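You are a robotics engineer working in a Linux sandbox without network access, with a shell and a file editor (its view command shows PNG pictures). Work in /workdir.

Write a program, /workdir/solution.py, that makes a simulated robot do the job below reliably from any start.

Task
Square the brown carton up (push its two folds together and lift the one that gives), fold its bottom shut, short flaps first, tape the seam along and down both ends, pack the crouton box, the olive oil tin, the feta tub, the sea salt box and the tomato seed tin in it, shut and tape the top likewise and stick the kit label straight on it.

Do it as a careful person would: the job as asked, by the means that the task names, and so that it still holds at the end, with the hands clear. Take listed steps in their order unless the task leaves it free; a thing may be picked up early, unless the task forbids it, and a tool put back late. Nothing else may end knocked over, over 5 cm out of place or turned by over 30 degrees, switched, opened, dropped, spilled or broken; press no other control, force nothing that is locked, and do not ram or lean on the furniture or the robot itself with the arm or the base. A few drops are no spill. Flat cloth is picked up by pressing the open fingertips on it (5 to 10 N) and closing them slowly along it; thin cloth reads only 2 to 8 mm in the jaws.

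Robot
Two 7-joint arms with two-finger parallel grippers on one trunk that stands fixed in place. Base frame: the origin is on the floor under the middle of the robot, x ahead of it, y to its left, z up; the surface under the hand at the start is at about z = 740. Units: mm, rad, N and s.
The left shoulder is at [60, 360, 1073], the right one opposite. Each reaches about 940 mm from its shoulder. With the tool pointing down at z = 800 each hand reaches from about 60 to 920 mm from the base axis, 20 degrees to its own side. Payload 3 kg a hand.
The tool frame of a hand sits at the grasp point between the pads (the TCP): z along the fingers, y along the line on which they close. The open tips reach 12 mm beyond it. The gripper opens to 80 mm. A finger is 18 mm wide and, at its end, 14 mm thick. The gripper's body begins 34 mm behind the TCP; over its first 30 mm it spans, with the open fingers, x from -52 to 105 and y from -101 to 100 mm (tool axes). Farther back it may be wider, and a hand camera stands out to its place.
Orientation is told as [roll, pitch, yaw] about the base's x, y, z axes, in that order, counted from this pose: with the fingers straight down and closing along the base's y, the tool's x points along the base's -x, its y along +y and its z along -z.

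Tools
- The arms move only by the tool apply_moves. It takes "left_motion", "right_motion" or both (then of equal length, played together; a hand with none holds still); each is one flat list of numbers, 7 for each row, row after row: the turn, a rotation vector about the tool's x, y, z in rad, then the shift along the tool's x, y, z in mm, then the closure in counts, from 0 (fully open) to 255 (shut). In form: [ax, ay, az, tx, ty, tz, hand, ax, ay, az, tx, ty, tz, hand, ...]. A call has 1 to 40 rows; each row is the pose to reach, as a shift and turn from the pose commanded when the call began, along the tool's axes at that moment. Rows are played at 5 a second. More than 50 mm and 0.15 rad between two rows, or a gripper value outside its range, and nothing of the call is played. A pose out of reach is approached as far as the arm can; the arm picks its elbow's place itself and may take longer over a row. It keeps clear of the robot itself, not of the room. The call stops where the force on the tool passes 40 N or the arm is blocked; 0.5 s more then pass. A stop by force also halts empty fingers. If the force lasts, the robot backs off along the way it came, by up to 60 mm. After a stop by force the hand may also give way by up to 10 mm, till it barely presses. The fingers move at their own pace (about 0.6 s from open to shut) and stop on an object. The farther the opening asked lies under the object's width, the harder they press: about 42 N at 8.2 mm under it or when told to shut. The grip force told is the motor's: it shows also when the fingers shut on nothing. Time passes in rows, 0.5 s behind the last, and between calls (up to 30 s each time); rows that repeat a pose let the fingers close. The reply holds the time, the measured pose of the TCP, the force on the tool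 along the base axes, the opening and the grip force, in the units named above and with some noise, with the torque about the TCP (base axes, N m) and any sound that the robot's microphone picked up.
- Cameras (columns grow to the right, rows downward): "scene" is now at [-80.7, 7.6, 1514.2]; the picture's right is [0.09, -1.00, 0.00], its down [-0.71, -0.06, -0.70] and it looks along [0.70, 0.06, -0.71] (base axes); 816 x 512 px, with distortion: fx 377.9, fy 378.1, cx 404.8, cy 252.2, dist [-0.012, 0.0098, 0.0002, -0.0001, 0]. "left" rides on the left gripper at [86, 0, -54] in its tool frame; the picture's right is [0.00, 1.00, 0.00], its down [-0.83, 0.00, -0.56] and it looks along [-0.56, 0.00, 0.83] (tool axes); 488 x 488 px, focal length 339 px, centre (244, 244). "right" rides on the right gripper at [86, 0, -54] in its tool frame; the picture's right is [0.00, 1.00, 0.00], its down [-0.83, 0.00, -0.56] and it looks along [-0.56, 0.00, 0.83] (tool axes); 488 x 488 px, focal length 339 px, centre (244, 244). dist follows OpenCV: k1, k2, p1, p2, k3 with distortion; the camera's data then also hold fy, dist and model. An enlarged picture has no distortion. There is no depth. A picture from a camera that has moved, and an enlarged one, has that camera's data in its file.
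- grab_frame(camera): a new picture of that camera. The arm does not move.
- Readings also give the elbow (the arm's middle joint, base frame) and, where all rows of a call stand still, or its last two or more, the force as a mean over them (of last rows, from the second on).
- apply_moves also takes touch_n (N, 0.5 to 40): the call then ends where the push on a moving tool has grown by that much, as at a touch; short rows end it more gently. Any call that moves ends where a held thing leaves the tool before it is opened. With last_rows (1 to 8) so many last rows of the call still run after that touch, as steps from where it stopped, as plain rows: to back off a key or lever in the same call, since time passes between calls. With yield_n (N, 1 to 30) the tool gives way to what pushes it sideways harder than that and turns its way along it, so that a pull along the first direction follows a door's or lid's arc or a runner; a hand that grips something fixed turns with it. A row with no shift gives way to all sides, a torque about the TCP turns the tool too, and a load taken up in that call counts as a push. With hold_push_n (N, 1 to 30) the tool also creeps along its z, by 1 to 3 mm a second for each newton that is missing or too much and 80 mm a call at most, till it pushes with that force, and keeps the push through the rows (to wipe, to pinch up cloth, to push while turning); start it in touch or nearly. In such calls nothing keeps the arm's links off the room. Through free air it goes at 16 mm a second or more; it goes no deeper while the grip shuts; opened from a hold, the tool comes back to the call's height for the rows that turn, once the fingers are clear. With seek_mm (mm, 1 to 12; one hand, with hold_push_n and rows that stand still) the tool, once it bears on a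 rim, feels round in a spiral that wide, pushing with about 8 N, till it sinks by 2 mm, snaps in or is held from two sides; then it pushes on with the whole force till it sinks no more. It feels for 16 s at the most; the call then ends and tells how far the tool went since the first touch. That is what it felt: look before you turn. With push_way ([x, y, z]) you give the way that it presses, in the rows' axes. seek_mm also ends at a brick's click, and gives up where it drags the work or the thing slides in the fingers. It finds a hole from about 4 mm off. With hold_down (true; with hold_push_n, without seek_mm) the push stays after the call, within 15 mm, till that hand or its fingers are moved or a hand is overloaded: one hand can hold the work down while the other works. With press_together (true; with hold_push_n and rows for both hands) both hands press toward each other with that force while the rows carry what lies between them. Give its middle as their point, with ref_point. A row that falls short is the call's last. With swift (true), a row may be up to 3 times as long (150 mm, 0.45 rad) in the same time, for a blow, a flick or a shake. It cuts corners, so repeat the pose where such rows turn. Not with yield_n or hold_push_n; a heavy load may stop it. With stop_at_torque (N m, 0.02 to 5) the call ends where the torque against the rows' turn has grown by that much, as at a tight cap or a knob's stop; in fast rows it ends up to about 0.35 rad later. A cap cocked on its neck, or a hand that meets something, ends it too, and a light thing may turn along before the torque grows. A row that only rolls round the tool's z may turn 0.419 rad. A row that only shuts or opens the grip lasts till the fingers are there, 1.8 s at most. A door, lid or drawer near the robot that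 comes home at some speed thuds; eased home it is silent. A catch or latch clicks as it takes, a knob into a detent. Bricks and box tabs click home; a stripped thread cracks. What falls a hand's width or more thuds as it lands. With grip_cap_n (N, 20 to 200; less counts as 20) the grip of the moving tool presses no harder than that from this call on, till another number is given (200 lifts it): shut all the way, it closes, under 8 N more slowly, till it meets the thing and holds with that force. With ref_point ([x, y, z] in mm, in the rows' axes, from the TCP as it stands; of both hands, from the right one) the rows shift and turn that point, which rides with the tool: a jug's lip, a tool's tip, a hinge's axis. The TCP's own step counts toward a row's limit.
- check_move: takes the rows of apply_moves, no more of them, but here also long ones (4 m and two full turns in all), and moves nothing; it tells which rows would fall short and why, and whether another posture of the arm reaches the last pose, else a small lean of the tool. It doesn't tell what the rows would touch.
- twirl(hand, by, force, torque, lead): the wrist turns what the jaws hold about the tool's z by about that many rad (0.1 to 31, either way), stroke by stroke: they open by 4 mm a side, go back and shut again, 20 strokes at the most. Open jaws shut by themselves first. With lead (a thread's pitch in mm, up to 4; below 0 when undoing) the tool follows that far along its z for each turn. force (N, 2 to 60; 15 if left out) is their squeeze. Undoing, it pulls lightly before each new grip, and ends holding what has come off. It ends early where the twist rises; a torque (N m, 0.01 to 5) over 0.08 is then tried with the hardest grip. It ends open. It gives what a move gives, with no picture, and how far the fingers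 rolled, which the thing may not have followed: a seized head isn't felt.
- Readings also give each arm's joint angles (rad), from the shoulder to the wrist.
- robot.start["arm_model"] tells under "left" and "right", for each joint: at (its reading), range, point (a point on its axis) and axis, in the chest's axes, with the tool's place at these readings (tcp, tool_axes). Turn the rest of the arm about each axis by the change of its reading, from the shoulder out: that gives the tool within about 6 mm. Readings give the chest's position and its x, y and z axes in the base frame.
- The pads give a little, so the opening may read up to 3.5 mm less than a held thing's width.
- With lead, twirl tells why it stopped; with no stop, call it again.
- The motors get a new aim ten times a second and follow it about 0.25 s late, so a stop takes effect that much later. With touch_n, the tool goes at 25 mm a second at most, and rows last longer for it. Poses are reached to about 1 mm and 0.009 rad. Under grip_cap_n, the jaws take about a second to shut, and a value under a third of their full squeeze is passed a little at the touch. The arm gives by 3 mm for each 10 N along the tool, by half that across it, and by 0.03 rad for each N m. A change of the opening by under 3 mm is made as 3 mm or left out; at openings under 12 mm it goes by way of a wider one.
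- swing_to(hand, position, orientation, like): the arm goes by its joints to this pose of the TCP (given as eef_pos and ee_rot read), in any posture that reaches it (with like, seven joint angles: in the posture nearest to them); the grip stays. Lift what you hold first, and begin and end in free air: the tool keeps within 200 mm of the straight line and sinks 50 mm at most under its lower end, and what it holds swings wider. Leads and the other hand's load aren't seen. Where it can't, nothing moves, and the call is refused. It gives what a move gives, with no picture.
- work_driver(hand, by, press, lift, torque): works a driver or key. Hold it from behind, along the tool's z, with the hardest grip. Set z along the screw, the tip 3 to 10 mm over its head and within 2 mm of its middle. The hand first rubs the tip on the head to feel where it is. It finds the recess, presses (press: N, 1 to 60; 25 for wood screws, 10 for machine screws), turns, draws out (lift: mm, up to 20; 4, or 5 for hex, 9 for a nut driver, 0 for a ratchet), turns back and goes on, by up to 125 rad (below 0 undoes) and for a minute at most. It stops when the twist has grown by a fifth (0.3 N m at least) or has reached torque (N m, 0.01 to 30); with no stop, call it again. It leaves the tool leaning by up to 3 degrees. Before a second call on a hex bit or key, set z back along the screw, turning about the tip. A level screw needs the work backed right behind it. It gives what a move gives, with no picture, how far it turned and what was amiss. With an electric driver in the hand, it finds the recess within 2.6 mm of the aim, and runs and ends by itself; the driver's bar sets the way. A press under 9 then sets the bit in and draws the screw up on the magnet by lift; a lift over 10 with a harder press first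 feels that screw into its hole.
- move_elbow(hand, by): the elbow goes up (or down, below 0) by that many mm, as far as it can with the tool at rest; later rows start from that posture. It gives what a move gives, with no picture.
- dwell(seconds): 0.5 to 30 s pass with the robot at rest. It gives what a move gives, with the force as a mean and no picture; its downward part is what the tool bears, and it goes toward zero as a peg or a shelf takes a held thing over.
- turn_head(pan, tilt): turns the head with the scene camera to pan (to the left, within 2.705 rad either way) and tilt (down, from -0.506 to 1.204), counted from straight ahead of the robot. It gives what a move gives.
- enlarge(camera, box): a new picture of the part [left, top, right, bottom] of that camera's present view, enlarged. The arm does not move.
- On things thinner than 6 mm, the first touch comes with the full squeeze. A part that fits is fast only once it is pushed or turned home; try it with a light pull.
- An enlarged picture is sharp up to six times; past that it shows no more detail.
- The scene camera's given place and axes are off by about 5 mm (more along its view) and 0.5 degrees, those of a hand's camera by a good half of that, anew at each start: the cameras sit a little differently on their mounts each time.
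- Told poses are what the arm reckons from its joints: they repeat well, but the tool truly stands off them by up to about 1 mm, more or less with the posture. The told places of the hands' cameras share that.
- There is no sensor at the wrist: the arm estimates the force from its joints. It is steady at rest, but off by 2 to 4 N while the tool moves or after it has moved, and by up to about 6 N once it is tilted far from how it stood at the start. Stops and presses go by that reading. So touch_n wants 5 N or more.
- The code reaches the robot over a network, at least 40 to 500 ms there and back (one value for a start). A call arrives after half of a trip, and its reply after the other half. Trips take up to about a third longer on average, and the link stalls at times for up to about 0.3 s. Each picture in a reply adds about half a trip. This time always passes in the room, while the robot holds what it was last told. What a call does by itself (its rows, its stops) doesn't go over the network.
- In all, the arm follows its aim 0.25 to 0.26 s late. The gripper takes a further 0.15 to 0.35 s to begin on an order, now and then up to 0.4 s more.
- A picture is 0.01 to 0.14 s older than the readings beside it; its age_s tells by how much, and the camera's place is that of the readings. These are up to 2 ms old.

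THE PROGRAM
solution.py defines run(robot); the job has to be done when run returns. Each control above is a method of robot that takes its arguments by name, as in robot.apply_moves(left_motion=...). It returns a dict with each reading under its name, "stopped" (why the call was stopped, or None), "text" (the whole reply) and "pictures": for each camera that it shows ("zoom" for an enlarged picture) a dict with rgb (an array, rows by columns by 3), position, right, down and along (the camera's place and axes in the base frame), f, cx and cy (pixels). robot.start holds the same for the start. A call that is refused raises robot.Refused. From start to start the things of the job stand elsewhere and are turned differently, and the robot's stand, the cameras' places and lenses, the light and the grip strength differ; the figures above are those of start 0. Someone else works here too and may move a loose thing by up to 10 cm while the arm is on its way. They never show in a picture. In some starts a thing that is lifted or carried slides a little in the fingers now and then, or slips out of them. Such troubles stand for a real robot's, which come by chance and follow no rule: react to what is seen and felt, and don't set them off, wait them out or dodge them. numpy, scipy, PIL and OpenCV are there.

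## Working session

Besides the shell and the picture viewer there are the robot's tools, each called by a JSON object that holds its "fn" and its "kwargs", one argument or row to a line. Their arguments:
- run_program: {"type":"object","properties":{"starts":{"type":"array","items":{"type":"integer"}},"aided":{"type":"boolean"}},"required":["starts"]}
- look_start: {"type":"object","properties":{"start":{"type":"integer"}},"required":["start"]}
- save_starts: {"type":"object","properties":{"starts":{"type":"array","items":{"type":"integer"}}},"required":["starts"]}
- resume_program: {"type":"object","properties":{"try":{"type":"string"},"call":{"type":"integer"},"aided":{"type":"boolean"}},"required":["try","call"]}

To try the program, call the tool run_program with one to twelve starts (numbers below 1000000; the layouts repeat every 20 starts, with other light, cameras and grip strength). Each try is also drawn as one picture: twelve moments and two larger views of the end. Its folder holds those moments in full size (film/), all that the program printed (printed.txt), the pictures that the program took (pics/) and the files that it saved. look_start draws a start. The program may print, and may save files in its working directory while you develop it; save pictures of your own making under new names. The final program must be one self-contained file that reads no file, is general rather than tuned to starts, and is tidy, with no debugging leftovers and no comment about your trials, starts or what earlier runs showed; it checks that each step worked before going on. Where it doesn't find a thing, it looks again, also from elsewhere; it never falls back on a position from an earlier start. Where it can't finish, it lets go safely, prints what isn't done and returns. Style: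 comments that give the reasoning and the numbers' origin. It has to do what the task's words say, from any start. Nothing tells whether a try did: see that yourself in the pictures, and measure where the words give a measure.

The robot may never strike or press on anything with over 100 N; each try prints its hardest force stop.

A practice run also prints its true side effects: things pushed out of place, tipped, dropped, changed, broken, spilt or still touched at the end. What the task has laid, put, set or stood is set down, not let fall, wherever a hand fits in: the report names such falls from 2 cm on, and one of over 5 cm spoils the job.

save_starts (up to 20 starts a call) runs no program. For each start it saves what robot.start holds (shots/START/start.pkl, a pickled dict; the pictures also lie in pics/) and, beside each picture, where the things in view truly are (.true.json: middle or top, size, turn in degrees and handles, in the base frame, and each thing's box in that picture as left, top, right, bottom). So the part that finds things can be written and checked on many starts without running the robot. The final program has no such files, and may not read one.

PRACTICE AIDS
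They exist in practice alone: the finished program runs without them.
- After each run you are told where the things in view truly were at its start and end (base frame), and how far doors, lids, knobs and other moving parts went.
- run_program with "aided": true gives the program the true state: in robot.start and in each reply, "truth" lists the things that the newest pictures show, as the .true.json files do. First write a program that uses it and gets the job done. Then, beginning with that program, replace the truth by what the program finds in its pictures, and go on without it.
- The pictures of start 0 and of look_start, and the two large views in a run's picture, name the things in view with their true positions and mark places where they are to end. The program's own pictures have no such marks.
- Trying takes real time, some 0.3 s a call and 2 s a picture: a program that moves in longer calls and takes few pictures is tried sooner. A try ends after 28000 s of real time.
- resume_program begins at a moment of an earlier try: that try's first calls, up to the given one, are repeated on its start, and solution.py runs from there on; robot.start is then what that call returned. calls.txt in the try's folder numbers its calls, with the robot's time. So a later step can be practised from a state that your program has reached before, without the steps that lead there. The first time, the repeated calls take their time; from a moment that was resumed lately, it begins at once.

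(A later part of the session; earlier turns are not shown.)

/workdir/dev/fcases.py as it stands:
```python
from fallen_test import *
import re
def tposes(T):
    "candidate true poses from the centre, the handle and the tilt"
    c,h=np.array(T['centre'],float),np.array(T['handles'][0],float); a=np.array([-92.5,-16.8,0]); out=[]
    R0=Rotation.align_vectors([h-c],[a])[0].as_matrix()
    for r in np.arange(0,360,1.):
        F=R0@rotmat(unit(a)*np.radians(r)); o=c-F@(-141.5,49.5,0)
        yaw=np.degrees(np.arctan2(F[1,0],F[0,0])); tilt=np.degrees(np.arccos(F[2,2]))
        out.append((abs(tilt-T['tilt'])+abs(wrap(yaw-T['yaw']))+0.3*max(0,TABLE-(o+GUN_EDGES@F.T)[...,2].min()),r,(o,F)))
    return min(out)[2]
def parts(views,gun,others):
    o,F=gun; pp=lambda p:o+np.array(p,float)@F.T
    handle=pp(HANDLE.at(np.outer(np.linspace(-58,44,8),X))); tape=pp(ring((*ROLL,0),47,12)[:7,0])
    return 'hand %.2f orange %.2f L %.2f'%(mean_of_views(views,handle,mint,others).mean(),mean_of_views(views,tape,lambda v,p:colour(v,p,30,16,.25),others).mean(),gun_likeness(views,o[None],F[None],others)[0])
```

```bash
cd /workdir; cat src/00_head.py src/05_box.py src/10_arm.py; cat x/drop3.py; cat dev/gl.sh
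```

```text
"""Erect, tape, pack and label the brown carton with two arms.

Units are mm, N and degrees unless a name says otherwise. A pose is (position, axes) in the base
frame; a step of a path is (position, axes, jaw opening).
"""
import contextlib
import functools
import itertools

import cv2
import numpy as np
from scipy import ndimage
from scipy.optimize import least_squares
from scipy.sparse import coo_matrix
from scipy.sparse.csgraph import connected_components
from scipy.spatial import cKDTree
from scipy.spatial.distance import cdist
from scipy.spatial.transform import Rotation

HANDS = ('left', 'right')
SIDE = {'left': 1, 'right': -1}
OTHER = {'left': 'right', 'right': 'left'}
TABLE = 740.0
X, Y, Z = np.eye(3)
DOWN = np.diag([-1.0, 1.0, -1.0])  # tool axes at roll = pitch = yaw = 0


class Unfinished(Exception):
    """A step did not work and cannot be put right."""


def sin(a):
    return np.sin(np.radians(a))


def cos(a):
    return np.cos(np.radians(a))


def turn(axis, a):
    """Rotation by a about base axis 0, 1 or 2; a may be an array."""
    i, j = (axis + 1) % 3, (axis + 2) % 3
    m = np.zeros(np.shape(a) + (3, 3))
    m[..., axis, axis] = 1
    m[..., i, i] = m[..., j, j] = cos(a)
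    m[..., j, i] = sin(a)
    m[..., i, j] = -sin(a)
    return m


def rx(a):
    return turn(0, a)


def ry(a):
    return turn(1, a)


def rz(a):
    return turn(2, a)


def norm(v):
    return np.linalg.norm(v, axis=-1)


def unit(v):
    v = np.asarray(v, float)
    return v / norm(v)[..., None]


def wrap(a, period=360):
    return (a + period / 2) % period - period / 2


def axes(z, x):
    """Tool axes with the fingers along z and the camera toward x."""
    z = unit(z)
    x = unit(np.asarray(x, float) - z * np.dot(x, z))
    return np.c_[x, np.cross(z, x), z]


def rotvec(m):
    return Rotation.from_matrix(m).as_rotvec()


def rotmat(v):
    return Rotation.from_rotvec(v).as_matrix()


class Box:
    """A block: its middle, its axes and its size along them."""

    CORNERS = np.array(list(itertools.product((-1, 1), repeat=3)))

    def __init__(self, centre, axes, size):
        self.centre, self.axes, self.half = np.array(centre, float), axes, np.array(size, float) / 2

    def at(self, local):
        return self.centre + np.asarray(local, float) @ self.axes.T

    def corners(self):
        return self.at(self.CORNERS * self.half)

    def yaw(self):
        return np.degrees(np.arctan2(self.axes[1, 0], self.axes[0, 0]))

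    def distance(self, points):
        """How far points lie outside; below 0 inside."""
        e = np.abs((points - self.centre) @ self.axes) - self.half
        return norm(np.maximum(e, 0)) + np.minimum(e.max(-1), 0)

    def hides(self, points, eye):
        """Whether the block lies between the eye and the points; its own outline stays seen."""
        a, d = (eye - self.centre) @ self.axes, (points - eye) @ self.axes + 1e-9
        half = np.maximum(self.half - 0.7, 0.05)
        t0, t1 = (-half - a) / d, (half - a) / d
        enter, leave = np.minimum(t0, t1).max(-1), np.maximum(t0, t1).min(-1)
        return (enter < leave) & (enter < 1) & (leave > 0)

    def edges(self, foot=True):
        """The edges as pairs of ends; without those that stand on the table unless foot."""
        ends = [(a, b) for a, b in itertools.combinations(self.CORNERS, 2)
                if np.abs(a - b).sum() == 2 and (foot or a[2] + b[2] > -2)]
        return self.at(np.array(ends) * self.half)


def top_of(box):
    return box.corners()[:, 2].max()


def standing(xy, yaw, size, foot=TABLE):
    return Box([xy[0], xy[1], foot + size[2] / 2], rz(yaw), size)


# ---------------------------------------------------------------------------------------------
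# The arms' geometry. It is that of the right arm with all joints at 0, as the arm model of the
# robot tells it; the left arm is its mirror image. Joint angles are in rad.

LIMITS = np.array([[-2.86, 2.86], [-1.73, 1.73], [-2.86, 2.86], [0.1, 3.04], [-2.86, 2.86], [-0.58, 3.12],
                   [-3.65, 2.08]])
EASY = np.array([0.3, 0.2, 0.1, 2.0, 0, 1.2, 0])  # elbow up, forearm not twisted
SHOULDER = np.array([60, -360, 1073.0])
UPPER_ARM, FOREARM, WRIST = np.array([[82.5, 0, 316], [-82.5, 0, 384], [-88, 0, 207.1]])
MIRROR = {'left': np.diag([1.0, -1, 1]), 'right': np.eye(3)}

# The hand in its tool axes, as the robot's description and the pictures show it.
HAND_BOXES = [Box((0, 0, -71), np.eye(3), (44, 202, 74)),      # body
              Box((-41, 0, -61), np.eye(3), (22, 34, 38)),     # the black box on its back
              Box((89, 0, -63), np.eye(3), (32, 32, 34)),      # camera
              Box((48, 0, -66), np.eye(3), (52, 16, 20))]      # the camera's stalk
HAND_BALLS = np.array([[0, 0, -5, 22], [0, 40, -15, 27], [0, -40, -15, 27], [0, 72, -70, 46], [0, -72, -70, 46],
                       [-5, 0, -68, 52], [89, 0, -63, 28]], float)


def skin(box, pitch=14):
    """Points on the faces of a block."""
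    p = np.stack(np.meshgrid(*[np.linspace(-1, 1, int(2 * h / pitch) + 2) for h in box.half]), -1).reshape(-1, 3)
    return box.at(p[np.abs(p).max(1) == 1] * box.half)


HAND_SKIN = np.concatenate([skin(b) for b in HAND_BOXES])


def finger(opening, side):
    """A finger is 18 wide; it is 14 thick at its tip and flares to 26."""
    return np.array([(x, side * (opening / 2 + y * thick), z) for z, thick in ((12, 14), (-6, 20), (-25, 26), (-34, 26))
                     for x in (-9, 9) for y in (0, 1)])


def hand_points(step):
    p, r, opening = step
    return p + np.concatenate([HAND_SKIN, finger(opening, 1), finger(opening, -1)]) @ r.T


def link_axes(q):
    a = np.degrees(q)
    upper = rz(a[..., 0]) @ ry(a[..., 1]) @ rz(a[..., 2])
    fore = upper @ ry(a[..., 3])
    rolled = fore @ rz(a[..., 4])
    wrist = rolled @ ry(a[..., 5])
    return upper, fore, rolled, wrist, wrist @ rz(a[..., 6])


def tool_pose(q, hand):
    upper, fore, _, wrist, tool = link_axes(q)
    m = MIRROR[hand]
    return (SHOULDER + upper @ UPPER_ARM + fore @ FOREARM + wrist @ WRIST) @ m, m @ tool @ m


def postures(step, hand):
    """Joint angles that reach a pose: four in closed form for each angle of the last joint."""
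    m, q7 = MIRROR[hand], np.arange(LIMITS[6, 0] + 0.03, LIMITS[6, 1], 0.04)
    wrist = m @ step[1] @ m @ rz(-np.degrees(q7))
    w = m @ step[0] - SHOULDER - wrist @ WRIST
    a, b = norm(UPPER_ARM), norm(FOREARM)
    found = []
    with np.errstate(invalid='ignore'):
        q4 = (np.arccos(((w * w).sum(-1) - a * a - b * b) / (2 * a * b))
              + np.arctan2(UPPER_ARM[0], UPPER_ARM[2]) - np.arctan2(FOREARM[0], FOREARM[2]))
        u, v = FOREARM + UPPER_ARM @ ry(np.degrees(q4)), np.einsum('nji,nj->ni', wrist, w)
        for bend in (1, -1):
            reach = bend * np.sqrt(u[:, 0] ** 2 - v[:, 1] ** 2)
            q5 = np.arctan2(0, u[:, 0]) - np.arctan2(v[:, 1], reach)
            q6 = np.arctan2(reach, u[:, 2]) - np.arctan2(v[:, 0], v[:, 2])
            upper = wrist @ ry(-np.degrees(q6)) @ rz(-np.degrees(q5)) @ ry(-np.degrees(q4))
            for s in (1, -1):
                found.append(np.stack([np.arctan2(s * upper[:, 1, 2], s * upper[:, 0, 2]),
                                       s * np.arccos(np.clip(upper[:, 2, 2], -1, 1)),
                                       np.arctan2(s * upper[:, 2, 1], -s * upper[:, 2, 0]), q4, q5, q6, q7], -1))
    middle = LIMITS.mean(1)
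    q = middle + wrap(np.concatenate(found) - middle, 2 * np.pi)
    return q[joint_margin(q) > 0]


def joint_margin(q):
    return np.nan_to_num(np.minimum(q - LIMITS[:, 0], LIMITS[:, 1] - q).min(-1), nan=-1)


ARM_RADII = np.array([62, 62, 62, 58, 58, 60, 60, 52, 42, 42, 54, 54, 50, 48, 48, 48, 48], float)


def arm_balls(q, hand):
    """Middles of the balls (ARM_RADII) that cover upper arm, elbow, forearm and wrist."""
    upper, fore, rolled, wrist, _ = link_axes(q)
    elbow = SHOULDER + upper @ UPPER_ARM
    joint = elbow + fore @ FOREARM
    parts = [(SHOULDER + 0 * elbow, upper, [(0, 0, 120), (0, 0, 190), (0, 0, 250)]),
             (elbow, upper, [(0, -55, 0), (0, 55, 0)]),
             (joint, rolled, [(0, 0, -290), (0, 0, -230), (0, 35, -170), (0, 80, -120), (0, 80, -70), (0, 40, 0),
                              (0, 76, 0), (0, 0, 0)]),
             (joint, wrist, [(-88, 0, t) for t in (-30, 3, 35, 70)])]
    return np.concatenate([o[..., None, :] + np.array(p, float) @ np.swapaxes(r, -1, -2) for o, r, p in parts],
                          -2) @ MIRROR[hand]


def all_balls(q, hand, load):
    """Middles and radii of the balls that cover the arm, the hand and its load (tool axes)."""
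    p, r = tool_pose(q, hand)
    carried = np.r_[HAND_BALLS, load]
    return (np.concatenate([arm_balls(q, hand), p[..., None, :] + carried[:, :3] @ np.swapaxes(r, -1, -2)], -2),
            np.r_[ARM_RADII, carried[:, 3]])


def ball_gap(centres, radii, boxes, other=None):
    """The least room between the balls of an arm and the table, the robot and the blocks."""
    x, y, z = np.moveaxis(centres, -1, 0)
    # Toward the sides the table holds things up to 110 mm high that are not looked at.
    gap = z - TABLE - np.clip((np.abs(y) + radii - 560) * 1.5, 0, 110)
    gap = np.minimum(gap, np.hypot(x + 110, y) - 90)  # trunk and head
    post = np.hypot(x - SHOULDER[0], np.abs(y) + SHOULDER[1]) - 72 + np.maximum(0, z - 1130)  # under the shoulders
    gap[..., 10:] = np.minimum(gap, post)[..., 10:]
    for box in boxes:
        gap = np.minimum(gap, box.distance(centres))
    if other is not None:
        gap = np.minimum(gap, (norm(centres[..., None, :] - other[0]) - other[1]).min(-1))
    gap = (gap - radii).min(-1)
    n = len(ARM_RADII)
    if len(radii) > n:  # the hand against its own upper arm
        own = norm(centres[..., n:, None, :] - centres[..., None, :7, :]) - radii[n:, None] - radii[:7]
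        gap = np.minimum(gap, own.min((-1, -2)))
    return gap


def follow(path, hand, boxes=(), other=None):
    """The postures at the first step, the worst margin along the path from each, and those at its end.

    Like the robot, it takes each step with the least turn of the joints, and where one is at its limit
    it makes do with the others. The margin is the distance from the limits in rad, or the arm's room
    from the blocks and the other arm in units of 100 mm; it is below 0 where a step is missed.
    """
    m, first = MIRROR[hand], postures(path[0], hand)
    q, worst = first, np.ones(len(first))
    for p, r, _ in path if len(first) else ():
        free = np.ones(q.shape, bool)
        for _ in range(3):
            upper, fore, rolled, wrist, tool = link_axes(q)
            elbow = SHOULDER + upper @ UPPER_ARM
            joint = elbow + fore @ FOREARM
            tip = joint + wrist @ WRIST
            about = np.stack([Z + 0 * tip, rz(np.degrees(q[:, 0]))[..., 1], upper[..., 2], upper[..., 1], fore[..., 2],
                              rolled[..., 1], wrist[..., 2]], 1)
            lever = tip[:, None] - np.stack([SHOULDER + 0 * tip] * 3 + [elbow, joint, joint, tip], 1)
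            # 300 mm count as 1 rad.
            effect = np.concatenate([np.cross(about, lever) / 300, about], -1) * free[..., None]
            miss = np.c_[(m @ p - tip) / 300, rotvec(m @ r @ m @ np.swapaxes(tool, 1, 2))]
            damped = np.swapaxes(effect, 1, 2) @ effect + 1e-4 * np.eye(6)
            q = q + (effect @ np.linalg.solve(damped, miss[..., None]))[..., 0]
            free &= (q > LIMITS[:, 0]) & (q < LIMITS[:, 1])
            q = np.clip(q, *LIMITS.T)
        balls = arm_balls(q, hand)  # the last four lie on the tool's axis, in whichever posture
        worst = np.minimum.reduce([worst, joint_margin(q), 0.4 - 20 * norm(miss),
                                   ball_gap(balls, ARM_RADII, (), other) / 100,
                                   ball_gap(balls[:, :-4], ARM_RADII[:-4], boxes) / 100])
    return first, worst, q


def posture_worth(q, margin):
    return np.minimum(margin, 0.3) + 2 * np.minimum(margin, 0.15) - 0.04 * norm(q - EASY)


def route(start, goal, gap, need):
    """Corners of a way through joint space that keeps this much room, or None."""
    rng = np.random.default_rng(need)
    ends = gap(np.array([start, goal]))

    def free(a, b):
        q = np.linspace(a, b, int(np.abs(b - a).max() / 0.04) + 2)
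        # Near its ends the way cannot have more room than they have.
        least = np.minimum(ends[0] - 3 + 40 * np.abs(q - start).max(1), ends[1] - 3 + 40 * np.abs(q - goal).max(1))
        return (gap(q) >= np.minimum(need, least)).all()

    def nearby(count, *spreads):
        q = start + (goal - start) * rng.random((count, 1)) + rng.normal(0, rng.choice(spreads, (count, 1)), (count, 7))
        return np.clip(q, LIMITS[:, 0] + 0.1, LIMITS[:, 1] - 0.1)

    if free(start, goal):
        return [start, goal]
    # One corner mostly does. The shortest ways, for the tool and for the joints, are tried first.
    corners = nearby(2000, 0.1, 0.2, 0.4)
    corners = corners[gap(corners) > need]
    length = sum(norm(tool_pose(corners, 'right')[0] - tool_pose(q, 'right')[0]) + 100 * norm(corners - q)
                 for q in (start, goal))
    for q in corners[length.argsort()[:400:2]]:
        if free(start, q) and free(q, goal):
            return [start, q, goal]
    trees = [[start]], [[goal]]  # else two trees grow till they meet; a branch is its whole way from the root
    for i, q in enumerate(nearby(4000, 0.3, 0.9)):
        mine, theirs = trees[i % 2], trees[1 - i % 2]
        branch = mine[norm(np.array([b[-1] for b in mine]) - q).argmin()]
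        q = branch[-1] + (q - branch[-1]) * min(1, 0.8 / norm(q - branch[-1]))
        if not free(branch[-1], q):
            continue
        mine.append(branch + [q])
        rest = theirs[norm(np.array([b[-1] for b in theirs]) - q).argmin()]
        if free(q, rest[-1]):
            way = (mine[-1] + rest[::-1])[::1 - 2 * (i % 2)]
            corners, at = [start], 0
            while at < len(way) - 1:
                at = next(j for j in range(len(way) - 1, at, -1) if j == at + 1 or free(way[at], way[j]))
                corners.append(way[at])
            return corners
    return None
_take0, _tape0, _LEFT = Arms.take, tape, [None]
def _take(self, reply):
    _take0(self, reply)
    if _LEFT[0] is not None and _J.held.get('right') == 'tape gun' and not reply['stopped']:
        _LEFT[0] -= 1
        if _LEFT[0] <= 0:
            _LEFT[0] = None; note('#### drop')
            _take0(self, self.robot.apply_moves(right_motion=[0, 0, 0, 0, 0, 0, 110] * 7 + [0, 0, 0, 0, 0, 0, 255] * 6))
Arms.take = _take
def _trip(job):
    if 'right' not in job.held: take_gun(job)
    c = job.carton
    job.stand_by('left'); job.go(right=[placed(job.grip['right'], *c.gun(*way)) for way in [(-175, 80, 5)] + TAPE_WAY])
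    job.arms.move(25, right=[placed(job.grip['right'], *c.gun(*w)) for w in ((-175, 80, 5), (-170, -45, 5))])
    job.arms.move(25, right=[placed(job.grip['right'], *c.gun(*w)) for w in ((-175, 80, 5),)])
def _home(job):
    job.stand_by('right'); job.eyes.scene(near(job.gun_home[0], 250)); t = _P.truth['green tape gun']; o, F = job.gun_home
    note('#### home', _f(np.array(t['centre']) - o - F @ (-141.5, 49.5, 0)), t['yaw'], t['tilt'])
def tape(job):
    rng = np.random.default_rng(int(abs(job.carton.xy[0] * 1000 + job.seen['tape gun'][0][0] * 777)) + SEED)
    for k in range(TRIPS[not job.carton.bottom_up]):
        _LEFT[0] = rng.integers(4, 15)
        def both(job):
            if _LEFT[0] is not None: _trip(job)
            put_gun_back(job)
        job.attempt(both); _LEFT[0] = None; _home(job)
        job.look_at_carton(job.carton)
    if SHOVE:
        goal = job.work_place.copy(); a = rng.uniform(0, 360)
        job.work_place = goal + (max(-30, 45 * cos(a)), 45 * sin(a), rng.uniform(-10, 10)); note('#### shove', _f(job.work_place))
        job.attempt(slide_back); job.work_place = goal
    if IN_TAPING: _LEFT[0] = rng.integers(12, 60)
    _tape0(job); _LEFT[0] = None
#!/bin/bash
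# notes of the gun's recovery in a run
sed -n '/##### tape_bottom/,$p' runs/$1/log.txt | grep "^# \|STOP\|thud" | sed -E 's/<attempt//g; s/l:[-0-9 ]+F[-0-9 ]+o[0-9]+//; s/np.float64//g' | cut -c1-${2:-190}
```

```bash
cd /workdir; cat src/55_goods.py; grep -n "def easiest" -A22 src/*.py | head -40; dev/gl.sh 109_start13 | head -60
```

```text
# ---------------------------------------------------------------------------------------------
# Handling the goods

GENTLE = 20  # the lightest grip there is; the goods are light cartons and tubs


def drag(arms, force, **paths):
    """Press on a thing with the fingertips and draw it along: they hold better than the table does."""
    arms.move(25, **{h: [shifted(p[0], 14 * Z)] for h, p in paths.items()})
    arms.move(CREEP, **{h: [shifted(p[0], 4 * Z)] for h, p in paths.items()})
    if arms.press(force, 16, **{h: -Z for h in paths}):
        arms.move(**{h: [shifted(s, arms.aim[h][0] - p[0][0]) for s in p] for h, p in paths.items()})
    arms.nudge(**{h: 12 * Z for h in paths})
    arms.nudge(FAST, **{h: 90 * Z for h in paths})


def hand_for(box):
    return 'left' if box.centre[1] > -60 else 'right'


def easiest(hand, options, blocks):
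    """Of several paths, the one with most room for the hand and most freedom for the arm."""
    def worth(path):
        freedom = margin(blocks, **{hand: [shifted(path[0], 70 * Z)] + path})
        return min(gap_to(blocks, *path), 14) + np.interp(freedom, (-1, 0, 0.4), (-150, 0, 10))

    return max(options, key=worth)


def draw_out(job, name):
    """Slide one of the goods to where the hand has room to grasp it. If it is hemmed in, a neighbour goes first."""
    def slid(*without):
        """Where it would go without these things, and whether it could be grasped there."""
        goal = job.round_about(name, *without).for_good(box, hand, job.clutter, sliding=True)
        return goal, graspable(goal, job.blocks(name, *without))

    box, hand = job.seen[name], hand_for(job.seen[name])
    goal, helps = slid()
    if not helps:
        others = GOODS.keys() & job.room.things.keys() - {name}
        for other in sorted(others, key=lambda n: norm(job.seen[n].centre - box.centre)):
            if graspable(job.seen[other], job.blocks(other)) and slid(other)[1]:
                return job.attempt(set_aside, other, skin(standing(box.centre, 0, (260, 260, 1))))
    by, blocks = goal.centre - box.centre, job.blocks(name)
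    for lean in (0, -12):  # the fingertips lie flat on it if there is room for that
        presses = [(box.at((0, 0, box.half[2] + 12)), rz(yaw) @ ry(lean) @ DOWN, 12) for yaw in range(-180, 180, 15)]
        path = easiest(hand, [[p, shifted(p, by)] for p in presses], blocks)
        if gap_to(blocks, *path) > 7 and margin(blocks, **{hand: [shifted(path[0], 70 * Z)] + path}) > 0.1:
            break
    job.go(**{hand: [shifted(path[0], 70 * Z)] + path})
    if job.look(name, [hand]) < 12:
        box = job.seen[name]
        drag(job.arms, 6, **{hand: [shifted(p, box.at((0, 0, box.half[2] + 12)) - path[0][0]) for p in path]})
        job.put(name, Box(box.centre + by, box.axes, 2 * box.half))


def tipping(box, step):
    """A grasp that leans one way, and the steps that tip the block the other way, well past its balance."""
    edge = box.centre - box.half[2] * Z - box.half[0] * step[1][:, 0]
    step = step[0], step[1] @ ry(-22), step[2]
    return [step] + [placed(shifted(step, -edge, 0), edge, rotmat(np.radians(a) * step[1][:, 1]))
                     for a in range(11, 56, 11)]


def pick(job, name):
    """Take one of the goods from the table; tells with which hand. The grip is its block in the tool's axes."""
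    arms = job.arms
    for hand, held in job.held.items():
        if held == name:
            return hand
    for _ in range(8):
        if name not in job.room.things:
            job.find_again(name)
        hand = hand_for(job.seen[name])

        def grasps():
            """What has fallen on its side or end is laid flat, unless it fits into the carton as it is."""
            box = job.seen[name]
            return [tipping(box, step) if box.half[2] > box.half[0] else [step]
                    for step in (grasp(box, 0), grasp(box, 180))]

        path = easiest(hand, grasps(), job.blocks(name))
        if gap_to(job.blocks(name), path[0]) < 7:
            draw_out(job, name)
            continue
        job.go(**{hand: [shifted(path[0], 70 * Z)] + path})
        arms.jaws(rest=0, cap=200, **{hand: path[0][2]})
        if job.look(name, [hand]) > 25:
            continue
        box, (step, *tips) = job.seen[name], min(grasps(), key=lambda g: distance(g[0], path[0])[1])
        if gap_to(job.blocks(name), step) < 4:
            continue
        arms.move(25, **{hand: [shifted(step, 45 * Z), shifted(step, 24 * Z)]})
        if not arms.move(touch=10, **{hand: [step]}):
            arms.jaws(cap=GENTLE, **{hand: 0})
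            if tips:
                arms.move(6, **{hand: tips})
                job.remove(name)
            elif abs(arms.opening(hand) + 1.5 - 2 * box.half[1]) < 5:
                p, r = arms.pose(hand)
                job.hold(hand, name, Box((box.centre - p) @ r * (1, 0, 1), r.T @ box.axes, 2 * box.half),
                         [(0, 0, 14, norm(box.half))])
                arms.move(**{hand: [shifted(step, 20 * Z, 0)]})
                arms.lift(TABLE + 170, hand)
                return hand
            arms.jaws(**{hand: step[2]})
        arms.nudge(25, **{hand: 70 * Z})
    raise Unfinished(f'cannot pick up the {name}')


def set_aside(job, name, *avoid):
    """Put one of the goods down where it is out of the way of the work, and of further points to avoid."""
    arms = job.arms
    hand = pick(job, name)
    box = job.round_about().for_good(job.seen[name], hand, job.clutter, [*job.zones, *avoid])
    step = easiest(hand, [[grasp(box, turned)] for turned in (0, 180)], job.blocks())[0]
    job.go(**{hand: [shifted(step, 70 * Z, 0), step]})
    arms.move(25, **{hand: [shifted(step, 15 * Z, 0)]})
    arms.move(CREEP, touch=8, **{hand: [shifted(step, 0, 0)]})
    job.let_go(hand, step[2])
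    arms.nudge(25, **{hand: 70 * Z})
    job.put(name, box)


def clear_for(job, *choices):
    job.zones = [choice.zone for choice in choices]
    for name in GOODS:
        if any(name in choice.hinder for choice in choices):
            job.attempt(set_aside, name)
src/55_goods.py:23:def easiest(hand, options, blocks):
src/55_goods.py-24-    """Of several paths, the one with most room for the hand and most freedom for the arm."""
src/55_goods.py-25-    def worth(path):
src/55_goods.py-26-        freedom = margin(blocks, **{hand: [shifted(path[0], 70 * Z)] + path})
src/55_goods.py-27-        return min(gap_to(blocks, *path), 14) + np.interp(freedom, (-1, 0, 0.4), (-150, 0, 10))
src/55_goods.py-28-
src/55_goods.py-29-    return max(options, key=worth)
src/55_goods.py-30-
src/55_goods.py-31-
src/55_goods.py-32-def draw_out(job, name):
src/55_goods.py-33-    """Slide one of the goods to where the hand has room to grasp it. If it is hemmed in, a neighbour goes first."""
src/55_goods.py-34-    def slid(*without):
src/55_goods.py-35-        """Where it would go without these things, and whether it could be grasped there."""
src/55_goods.py-36-        goal = job.round_about(name, *without).for_good(box, hand, job.clutter, sliding=True)
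src/55_goods.py-37-        return goal, graspable(goal, job.blocks(name, *without))
src/55_goods.py-38-
src/55_goods.py-39-    box, hand = job.seen[name], hand_for(job.seen[name])
src/55_goods.py-40-    goal, helps = slid()
src/55_goods.py-41-    if not helps:
src/55_goods.py-42-        others = GOODS.keys() & job.room.things.keys() - {name}
src/55_goods.py-43-        for other in sorted(others, key=lambda n: norm(job.seen[n].centre - box.centre)):
src/55_goods.py-44-            if graspable(job.seen[other], job.blocks(other)) and slid(other)[1]:
src/55_goods.py-45-                return job.attempt(set_aside, other, skin(standing(box.centre, 0, (260, 260, 1))))
# gun 499 -406 769 0 0 2 true [498.0, -406.0, 769.0] 2.0 0
# #### drop
169 _take<swing<travel<go<_trip<both<tape t322.2  r:623 -477 991 F 3 -2 2 o0 heard: thud [tape at 851 -604 767 y-122 t176]
# AGAIN both (right hand): the held thing left the tool ['both:3091', '_trip:3080', 'go:1895', 'travel:541', '<genexpr>:541', 'swing:517']
# glimpse 814 -572 790 0.69
# gun 853 -604 768 -177 -6 -123 true [851.0, -604.0, 767.0] -122.0 176
# carry gun right 2 []
# carry gun right 2 []
# drag gun 825 -629 814 0 110 0
# glimpse 822 -468 790 0.70
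# gun 858 -495 766 179 -4 -122 true [855.0, -495.0, 767.0] -122.0 176
# carry gun right 2 []
# carry gun right 2 []
# drag gun 830 -521 811 78 78 0
# glimpse 870 -406 790 0.56
# gun 929 -414 767 178 -3 -107 true [927.0, -414.0, 767.0] -107.0 176
# carry gun right 2 []
# carry gun right 2 []
# drag gun 908 -446 811 110 0 0
# AGAIN both no posture of the right arm fits ['both:3092', 'put_gun_back:2560', 'take_gun:2553', 'drag_gun:2536', 'go:1895', 'travel:530']
# gun 929 -414 767 178 -3 -107 true [927.0, -414.0, 767.0] -107.0 176
# carry gun right 2 []
# carry gun right 2 []
# drag gun 908 -446 811 110 0 0
# AGAIN both no posture of the right arm fits ['both:3092', 'put_gun_back:2560', 'take_gun:2553', 'drag_gun:2536', 'go:1895', 'travel:530']
# gun 929 -414 767 178 -3 -107 true [927.0, -414.0, 767.0] -107.0 176
# carry gun right 2 []
# carry gun right 2 []
# drag gun 908 -446 811 110 0 0
# AGAIN both no posture of the right arm fits ['both:3092', 'put_gun_back:2560', 'take_gun:2553', 'drag_gun:2536', 'go:1895', 'travel:530']
# gun 929 -414 767 178 -3 -107 true [927.0, -414.0, 767.0] -107.0 176
# carry gun right 2 []
# carry gun right 2 []
# drag gun 908 -446 811 110 0 0
# AGAIN both no posture of the right arm fits ['both:3092', 'put_gun_back:2560', 'take_gun:2553', 'drag_gun:2536', 'go:1895', 'travel:530']
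# FAILED in tape_bottom call 290 Unfinished('no posture of the right arm fits') ['attempt:1876', 'tape:3093', 'attempt:1880']
```

```bash
cd /workdir; cat src/20_move.py; dev/gl.sh 109_start6 | head -50
```

```text
# ---------------------------------------------------------------------------------------------
# Moving

FAST, SLOW, CREEP = 45, 11, 3  # mm a row. A knock rises by about 5 N for each mm a row.
NO_LOAD = np.zeros((0, 4))


class Stopped(Exception):
    """A move did not get to its end."""


def shifted(step, by, opening=None):
    return step[0] + by, step[1], step[2] if opening is None else opening


def back(step, by, opening=None):
    """The step drawn back along the fingers."""
    return shifted(step, -by * step[1][:, 2], opening)


def between(a, b, part):
    return a[0] + (b[0] - a[0]) * part, a[1] @ rotmat(rotvec(a[1].T @ b[1]) * part), b[2]


def distance(a, b):
    """Shift (mm) and turn (rad) between two poses."""
    return norm(b[0] - a[0]), norm(rotvec(a[1].T @ b[1]))


def filled(paths, pace, turning=None):
    """Paths of equal length with steps put in, so that none is longer than the pace."""
    turning = turning or min(0.14, max(0.05, pace / 130))
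    out = [[p[0]] for p in paths]
    for i in range(1, len(paths[0])):
        n = max(int(np.ceil(max(s / pace, t / turning, 1e-3))) for s, t in (distance(p[i - 1], p[i]) for p in paths))
        for o, p in zip(out, paths):
            o += [between(p[i - 1], p[i], k / n) for k in range(1, n + 1)]
    return out


class Arms:
    """Keeps each hand's aim, as rows are counted from it, and the last readings."""

    def __init__(self, robot):
        self.robot, self.reading = robot, robot.start
        self.aim = {h: (*self.pose(h), 80) for h in HANDS}
        self.load = {h: NO_LOAD for h in HANDS}
        self.width = {}  # the opening with which a hand took what it holds
        self.heard = ''

    def pose(self, hand):
        turned = Rotation.from_euler('xyz', self.reading[hand + '_ee_rot']).as_matrix()
        return np.array(self.reading[hand + '_eef_pos'], float), turned @ DOWN

    def joints(self, hand):
        return np.array(self.reading[hand + '_joint angles'], float)

    def force(self, hand):
        return np.array(self.reading[hand + '_ft_force'], float)

    def opening(self, hand):
        return self.reading[hand + '_opening']

    def balls(self, hand):
        return all_balls(self.joints(hand), hand, self.load[hand])

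    def anchor(self, *hands):
        """Count from where a free hand really is; that takes out its sag and its lag."""
        for h in hands:
            self.aim[h] = (*self.pose(h), self.aim[h][2])

    def take(self, reply):
        self.reading = reply
        self.heard += ' '.join(t for t in reply['text'].split('\n') if t.startswith('heard'))

    def trouble(self):
        """Why the last call was stopped, or None. A thing can also slip out between two calls."""
        empty = [h for h, width in self.width.items() if self.opening(h) < width - 8]
        return f'({empty[0]} hand): the held thing left the tool' if empty else self.reading['stopped']

    def rows(self, hand, steps):
        p0, r0, _ = self.aim[hand]
        return [float(v) for p, r, opening in steps
                for v in (*rotvec(r0.T @ r), *(r0.T @ (p - p0)), round(255 * (1 - opening / 80)))]

    def move(self, pace=SLOW, rest=1, touch=None, cap=None, **paths):
        """Take one hand or both through their steps. With touch, tells whether a touch ended it."""
        hands = list(paths)
        steps = filled([[self.aim[h]] + list(paths[h]) for h in hands], pace)
        steps = [s[1:] + s[-1:] * rest for s in steps]
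        options = {k: v for k, v in (('touch_n', touch), ('grip_cap_n', cap)) if v}
        for i in range(0, len(steps[0]), 40):
            part = {h: s[i:i + 40] for h, s in zip(hands, steps)}
            self.take(self.robot.apply_moves(**{h + '_motion': self.rows(h, s) for h, s in part.items()}, **options))
            self.aim.update({h: s[-1] for h, s in part.items()})
            why = self.trouble()
            if not why and any(np.greater(distance(self.pose(h), self.aim[h]), (16, 0.12)).any() for h in hands):
                why = 'out of reach'
            if why:
                self.anchor(*hands)
                if touch and 'as much as was asked' in why:
                    return True
                raise Stopped(why)
        return False

    def jaws(self, cap=None, rest=3, **openings):
        for last in (False, True):  # the jolt of jaws that meet a thing can stop the call
            try:
                return self.move(rest=rest, cap=cap, **{h: [shifted(self.aim[h], 0, o)] for h, o in openings.items()})
            except Stopped as why:
                if last or 'passed its limit' not in str(why):
                    raise

    def press(self, force, reach, rest=None, **ways):
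        """Feel forward, each hand along its way, till it pushes with the force; False if none is met.

        The arms give by about 0.3 mm for each newton. rest: the forces that were read in free air.
        """
        rest, gone = rest or {h: self.force(h) for h in ways}, dict.fromkeys(ways, 0.0)
        for _ in range(25):
            lack = {h: force + (self.force(h) - rest[h]) @ way for h, way in ways.items()}
            if all(-0.5 * force < miss < 0.15 * force for miss in lack.values()):
                return True
            if max(gone.values()) > reach:
                break
            step = {h: np.clip(0.28 * miss, -3, 3) for h, miss in lack.items()}
            gone = {h: gone[h] + step[h] for h in ways}
            try:
                self.move(CREEP, **{h: [shifted(self.aim[h], step[h] * way)] for h, way in ways.items()})
            except Stopped as why:  # a fingertip's edge can jolt as it meets a thing; that leaves no load behind
                if 'passed its limit' not in str(why) or any(norm(self.force(h) - rest[h]) > 10 for h in ways):
                    raise
        return False

    def nudge(self, pace=SLOW, **shifts):
        self.move(pace, **{h: [shifted(self.aim[h], by)] for h, by in shifts.items()})

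    def ease(self, pace=SLOW, **paths):
        """Move in free air as far as it goes: the steps need not be reached."""
        for hand, path in paths.items():
            try:
                self.move(pace, **{hand: path})
            except Stopped as why:
                if 'left the tool' in str(why):
                    raise

    def lift(self, level, *hands):
        self.ease(FAST, **{h: [shifted(self.aim[h], Z * (level - self.aim[h][0][2]))] for h in hands
                           if self.aim[h][0][2] < level})

    def swing(self, hand, goal):
        """Go to a posture. swing_to takes only ways on which the tool goes nearly straight, so go in legs.

        Nor does it fold the elbow as far as plain rows do; there they take over.
        """
        at = self.joints(hand)
        todo = list(np.linspace(at, goal, int(np.abs(goal - at).max() / 0.9) + 2)[1:])
        while todo:
            p, r = tool_pose(todo[0], hand)
            try:
                self.take(self.robot.swing_to(hand=hand, position=p.tolist(), like=todo[0].tolist(),
                                              orientation=Rotation.from_matrix(r @ DOWN).as_euler('xyz').tolist()))
            except self.robot.Refused:
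                if np.abs(todo[0] - at).max() > 0.2:
                    todo.insert(0, (at + todo[0]) / 2)
                    continue
                if max(at[3], todo[0][3]) < 2.8:
                    return False
                self.ease(25, **{hand: [(p, r, self.aim[hand][2])]})
            self.anchor(hand)
            if self.trouble():
                raise Stopped(self.trouble())
            at = todo.pop(0)
        return True

    def travel(self, hand, path, boxes, alone, aside):
        """Go to the path's first step, round the blocks, in a posture that suits the whole path.

        alone: the other arm stays where it is while this one is on the path.
        aside: the elbow is to be no further in than the shoulder, so that the head sees past it.
        """
        other = self.balls(OTHER[hand])
        q, margin, _ = follow(filled([path], 60, 0.25)[0], hand, boxes, other if alone else None)
        if margin.max(initial=-1) < -0.2:
            raise Stopped(f'no posture of the {hand} arm fits')

        def gap(q):
            return ball_gap(*all_balls(q, hand, self.load[hand]), boxes, other)

        worth = posture_worth(q, np.minimum(margin, gap(q) / 50 + 0.1))
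        if aside:
            worth -= 0.005 * np.maximum(0, arm_balls(q, 'right')[:, 3:5, 1].mean(1) - SHOULDER[1])
        goal = q[(worth - 0.04 * norm(q - self.joints(hand))).argmax()]
        for need in (30, 55, 80, 15):  # where the robot refuses a way, it wants more room from itself
            way = route(self.joints(hand), goal, gap, need)
            if way and all(self.swing(hand, corner) for corner in way[1:]):
                break
        else:
            if norm(self.joints(hand) - goal) > 0.5:
                raise Stopped(f'no free way for the {hand} arm')
        self.move(**{hand: [path[0]]})
        self.anchor(hand)
# gun 563 -300 769 0 0 -20 true [564.0, -299.0, 769.0] -20.0 0
# #### drop
190 _take<move<travel<go<_trip<both<tape t345.9  r:669 -215 1182 F -4 3 -1 o0 heard: thud
# AGAIN both (right hand): the held thing left the tool ['both:3091', '_trip:3080', 'go:1895', 'travel:546', 'move:448']
# glimpse 745 -441 788 0.68
# gun 730 -420 790 -90 -21 104 true [731.0, -420.0, 789.0] 104.0 90
# carry gun right 3 [(0, '474 -286 -20', set()), (0, '474 -286 -20', set()), (0, '474 -286 -20', set()), (0, '474 -286 -20', set())]
# refit gun q0.54
# glimpse 534 -331 786 0.34
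# gun 537 -318 768 1 -1 -26 true [538.0, -318.0, 769.0] -25.0 0
# #### home 1 0 0 -20.0 0
# carton 570 -15 27.6 -0.2 50 46 89 87 False q0.60 TRUE C 493 -56 876 y-62 t90 bbf=46 btf=1 bw=90 fbf=51 lbf=87 lw=90 rbf=88 rw=90
# #### shove 577 -65 20
# carton 570 -15 27.6 -0.2 50 46 88 87 False q0.60 TRUE C 493 -56 876 y-62 t90 bbf=46 btf=1 bw=90 fbf=51 lbf=87 lw=90 rbf=88 rw=90
# slide back 570 -15 28 577 -65 20 [((-0.14), 0, -12), ((0.39), 0, -35), ((0.39), 180, 12), ((0.4), 180, 35), ((0.4), 180, 55)]
# carton 592 -59 19.6 -0.1 49 46 88 87 False q0.59 TRUE C 510 -88 876 y-70 t90 bbf=46 btf=1 bw=90 fbf=51 lbf=87 lw=90 rbf=88 rw=90
# gun 564 -300 769 0 0 -20 true [565.0, -300.0, 769.0] -20.0 0
# carry gun right 0 [(9, '444 -286 -20', set()), (9, '444 -286 -20', set()), (0, '474 -286 -20', set()), (0, '474 -286 -20', set())]
# glimpse 515 -277 817 0.43
# gun 569 -301 768 1 -1 -20 true [569.0, -300.0, 769.0] -20.0 0
# carry gun right 0 [(0, '474 -286 -20', set()), (0, '474 -286 -20', set())]
# glimpse 552 -319 799 0.43
# gun 566 -300 768 1 -1 -20 true [566.0, -299.0, 769.0] -20.0 0
# carry gun right 0 [(9, '444 -286 -20', set()), (9, '444 -286 -20', set()), (0, '474 -286 -20', set()), (0, '474 -286 -20', set())]
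# glimpse 552 -319 799 0.44
# gun 566 -301 768 0 -1 -20 true [566.0, -300.0, 769.0] -20.0 0
# carry gun right 0 [(9, '444 -286 -20', set()), (9, '444 -286 -20', set()), (0, '474 -286 -20', set()), (0, '474 -286 -20', set())]
# glimpse 573 -309 772 0.44
# gun 565 -301 768 1 -1 -20 true [565.0, -300.0, 769.0] -20.0 0
# carry gun right 0 [(9, '444 -286 -20', set()), (9, '444 -286 -20', set()), (0, '474 -286 -20', set()), (0, '474 -286 -20', set())]
578 move<carry_gun<take_gun<lay_tape<tape<tape t995.7  r:484 -289 775 F -1 1 -2 o22 STOP stopped in row 6 (right hand): the force on the tool changed by as much as was asked; the commanded p
# glimpse 515 -277 817 0.45
# gun 566 -301 768 1 -1 -20 true [566.0, -300.0, 769.0] -20.0 0
# carry gun right 0 [(9, '444 -286 -20', set()), (9, '444 -286 -20', set()), (0, '474 -286 -20', set()), (0, '474 -286 -20', set())]
# glimpse 581 -318 782 0.47
# gun 564 -301 768 1 -1 -20 true [564.0, -299.0, 769.0] -20.0 0
# carry gun right 0 [(9, '444 -286 -20', set()), (9, '444 -286 -20', set()), (0, '474 -286 -20', set()), (0, '474 -286 -20', set())]
# glimpse 515 -277 817 0.43
# gun 566 -302 768 1 -1 -20 true [566.0, -301.0, 769.0] -20.0 0
# carry gun right 0 [(9, '444 -286 -20', set()), (9, '444 -286 -20', set()), (0, '474 -286 -20', set()), (0, '474 -286 -20', set())]
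# glimpse 552 -319 799 0.43
# gun 565 -303 768 1 -1 -20 true [565.0, -302.0, 769.0] -20.0 0
# carry gun right 0 [(9, '444 -286 -20', set()), (9, '444 -286 -20', set()), (0, '474 -286 -20', set()), (0, '474 -286 -20', set())]
# glimpse 589 -318 790 0.43
# gun 565 -299 768 1 -1 -20 true [565.0, -298.0, 769.0] -20.0 0
# carry gun right 0 [(9, '444 -286 -20', set()), (9, '444 -286 -20', set()), (0, '474 -286 -20', set()), (0, '474 -286 -20', set())]
# glimpse 552 -319 799 0.44
# gun 565 -302 768 0 -1 -20 true [565.0, -301.0, 769.0] -20.0 0
# carry gun right 0 [(9, '444 -286 -20', set()), (9, '444 -286 -20', set()), (0, '474 -286 -20', set()), (0, '474 -286 -20', set())]
# glimpse 552 -319 799 0.43
```

```bash
cd /workdir; ls runs/109_start13 | head -30; ls runs/109_start13/film | tail -3; cat dev/ck.py; cat dev/gtest.py | head -40
```

```text
calls.txt
ck_shut_bottom.pkl
ck_square_up.pkl
ck_stand_square.pkl
ck_survey.pkl
ck_tape_bottom.pkl
f0291_fail.png
film
film.png
log.txt
pics
printed.txt
solution.py
views.pk
views.pkl
09_353s.png
10_417s.png
11_522s.png
import sys,types,pickle,io,glob
from v0 import *
def job_of(G,run,stage):
    m=types.ModuleType('sol'); m.__dict__.update(G); sys.modules['sol']=m
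    st=pickle.load(open(f'/workdir/runs/{run}/ck_{stage}.pkl','rb'))
    class U(pickle.Unpickler):
        def persistent_load(s,k): return None
    G.update(note=print,_f=lambda v,d=0:' '.join(f'%.{d}f'%x for x in v))
    return U(io.BytesIO(st['job'])).load(),st['truth']
"find_gun on all recorded searches; prints the ones that are wrong or close to it"
from fcases import *
import multiprocessing as mp
cv2.setNumThreads(1)
C=[c for c in pickle.load(open('/workdir/sv/gun_cases.pkl','rb')) if c['T']['centre'][2]<1000]
def vs(c,P): return [unpack(G,p).mount(c['D']['mounts'][p['tag']]).tint(c['D']['tints'][p['tag']]) for p in P]
def others(c): return [Box(*b) for b in c['others']]
def miss(g,T):
    if g is None: return 999
    return max(norm(g[0]+g[1]@(-141.5,49.5,0)-T['centre']),norm(g[0]+g[1]@(-234,32.7,0)-T['handles'][0]),abs(np.degrees(np.arccos(np.clip(g[1][2,2],-1,1)))-T['tilt']))
def case(n): return [c for c in C if c['name'].startswith(n)][0]
def one(i):
    c=C[i]; V=vs(c,c['P']); o=others(c); out=''
    for n in range(5,len(V)+1,2):
        DEBUG[:]=[0]; t=time.time(); g=find_gun(V[:n],WHOLE_TABLE,o); D=list(DEBUG); DEBUG.clear(); T=V[n-1].info['truth']['green tape gun']
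        flat=max([d[0]*min(d[1]/.2,1) for d in D if isinstance(d,tuple)],default=0); F=[d for d in D if isinstance(d,list)]
        F=sorted(F[-1],key=lambda f:-f[1]) if F else []
        out+=' | %d: miss %.0f flat %.2f '%(n,miss(g,T),flat)+' '.join('%.2f/%.0f'%(q,miss(f,T)) for f,q in F[:2])+' %.0fs'%(time.time()-t)
        if g is not None or n>=9: break
    ok=miss(g,T)<12 and n==5
    return ok,c['name']+' t%d'%c['T']['tilt']+out,(F[0][1] if F else None)
if __name__=='__main__':
    I=[i for i,c in enumerate(C) if len(sys.argv)<2 or any(c['name'].startswith(a) for a in sys.argv[1:])]
    with mp.Pool(2) as p: R=p.map(one,I,1)
    for ok,t,q in R:
        if not ok or len(sys.argv)>1: print(t)
    print(sum(r[0] for r in R),'of',len(R),'fallen q:',' '.join('%.2f'%q for q in sorted(r[2] for r in R if r[0] and r[2])))
```

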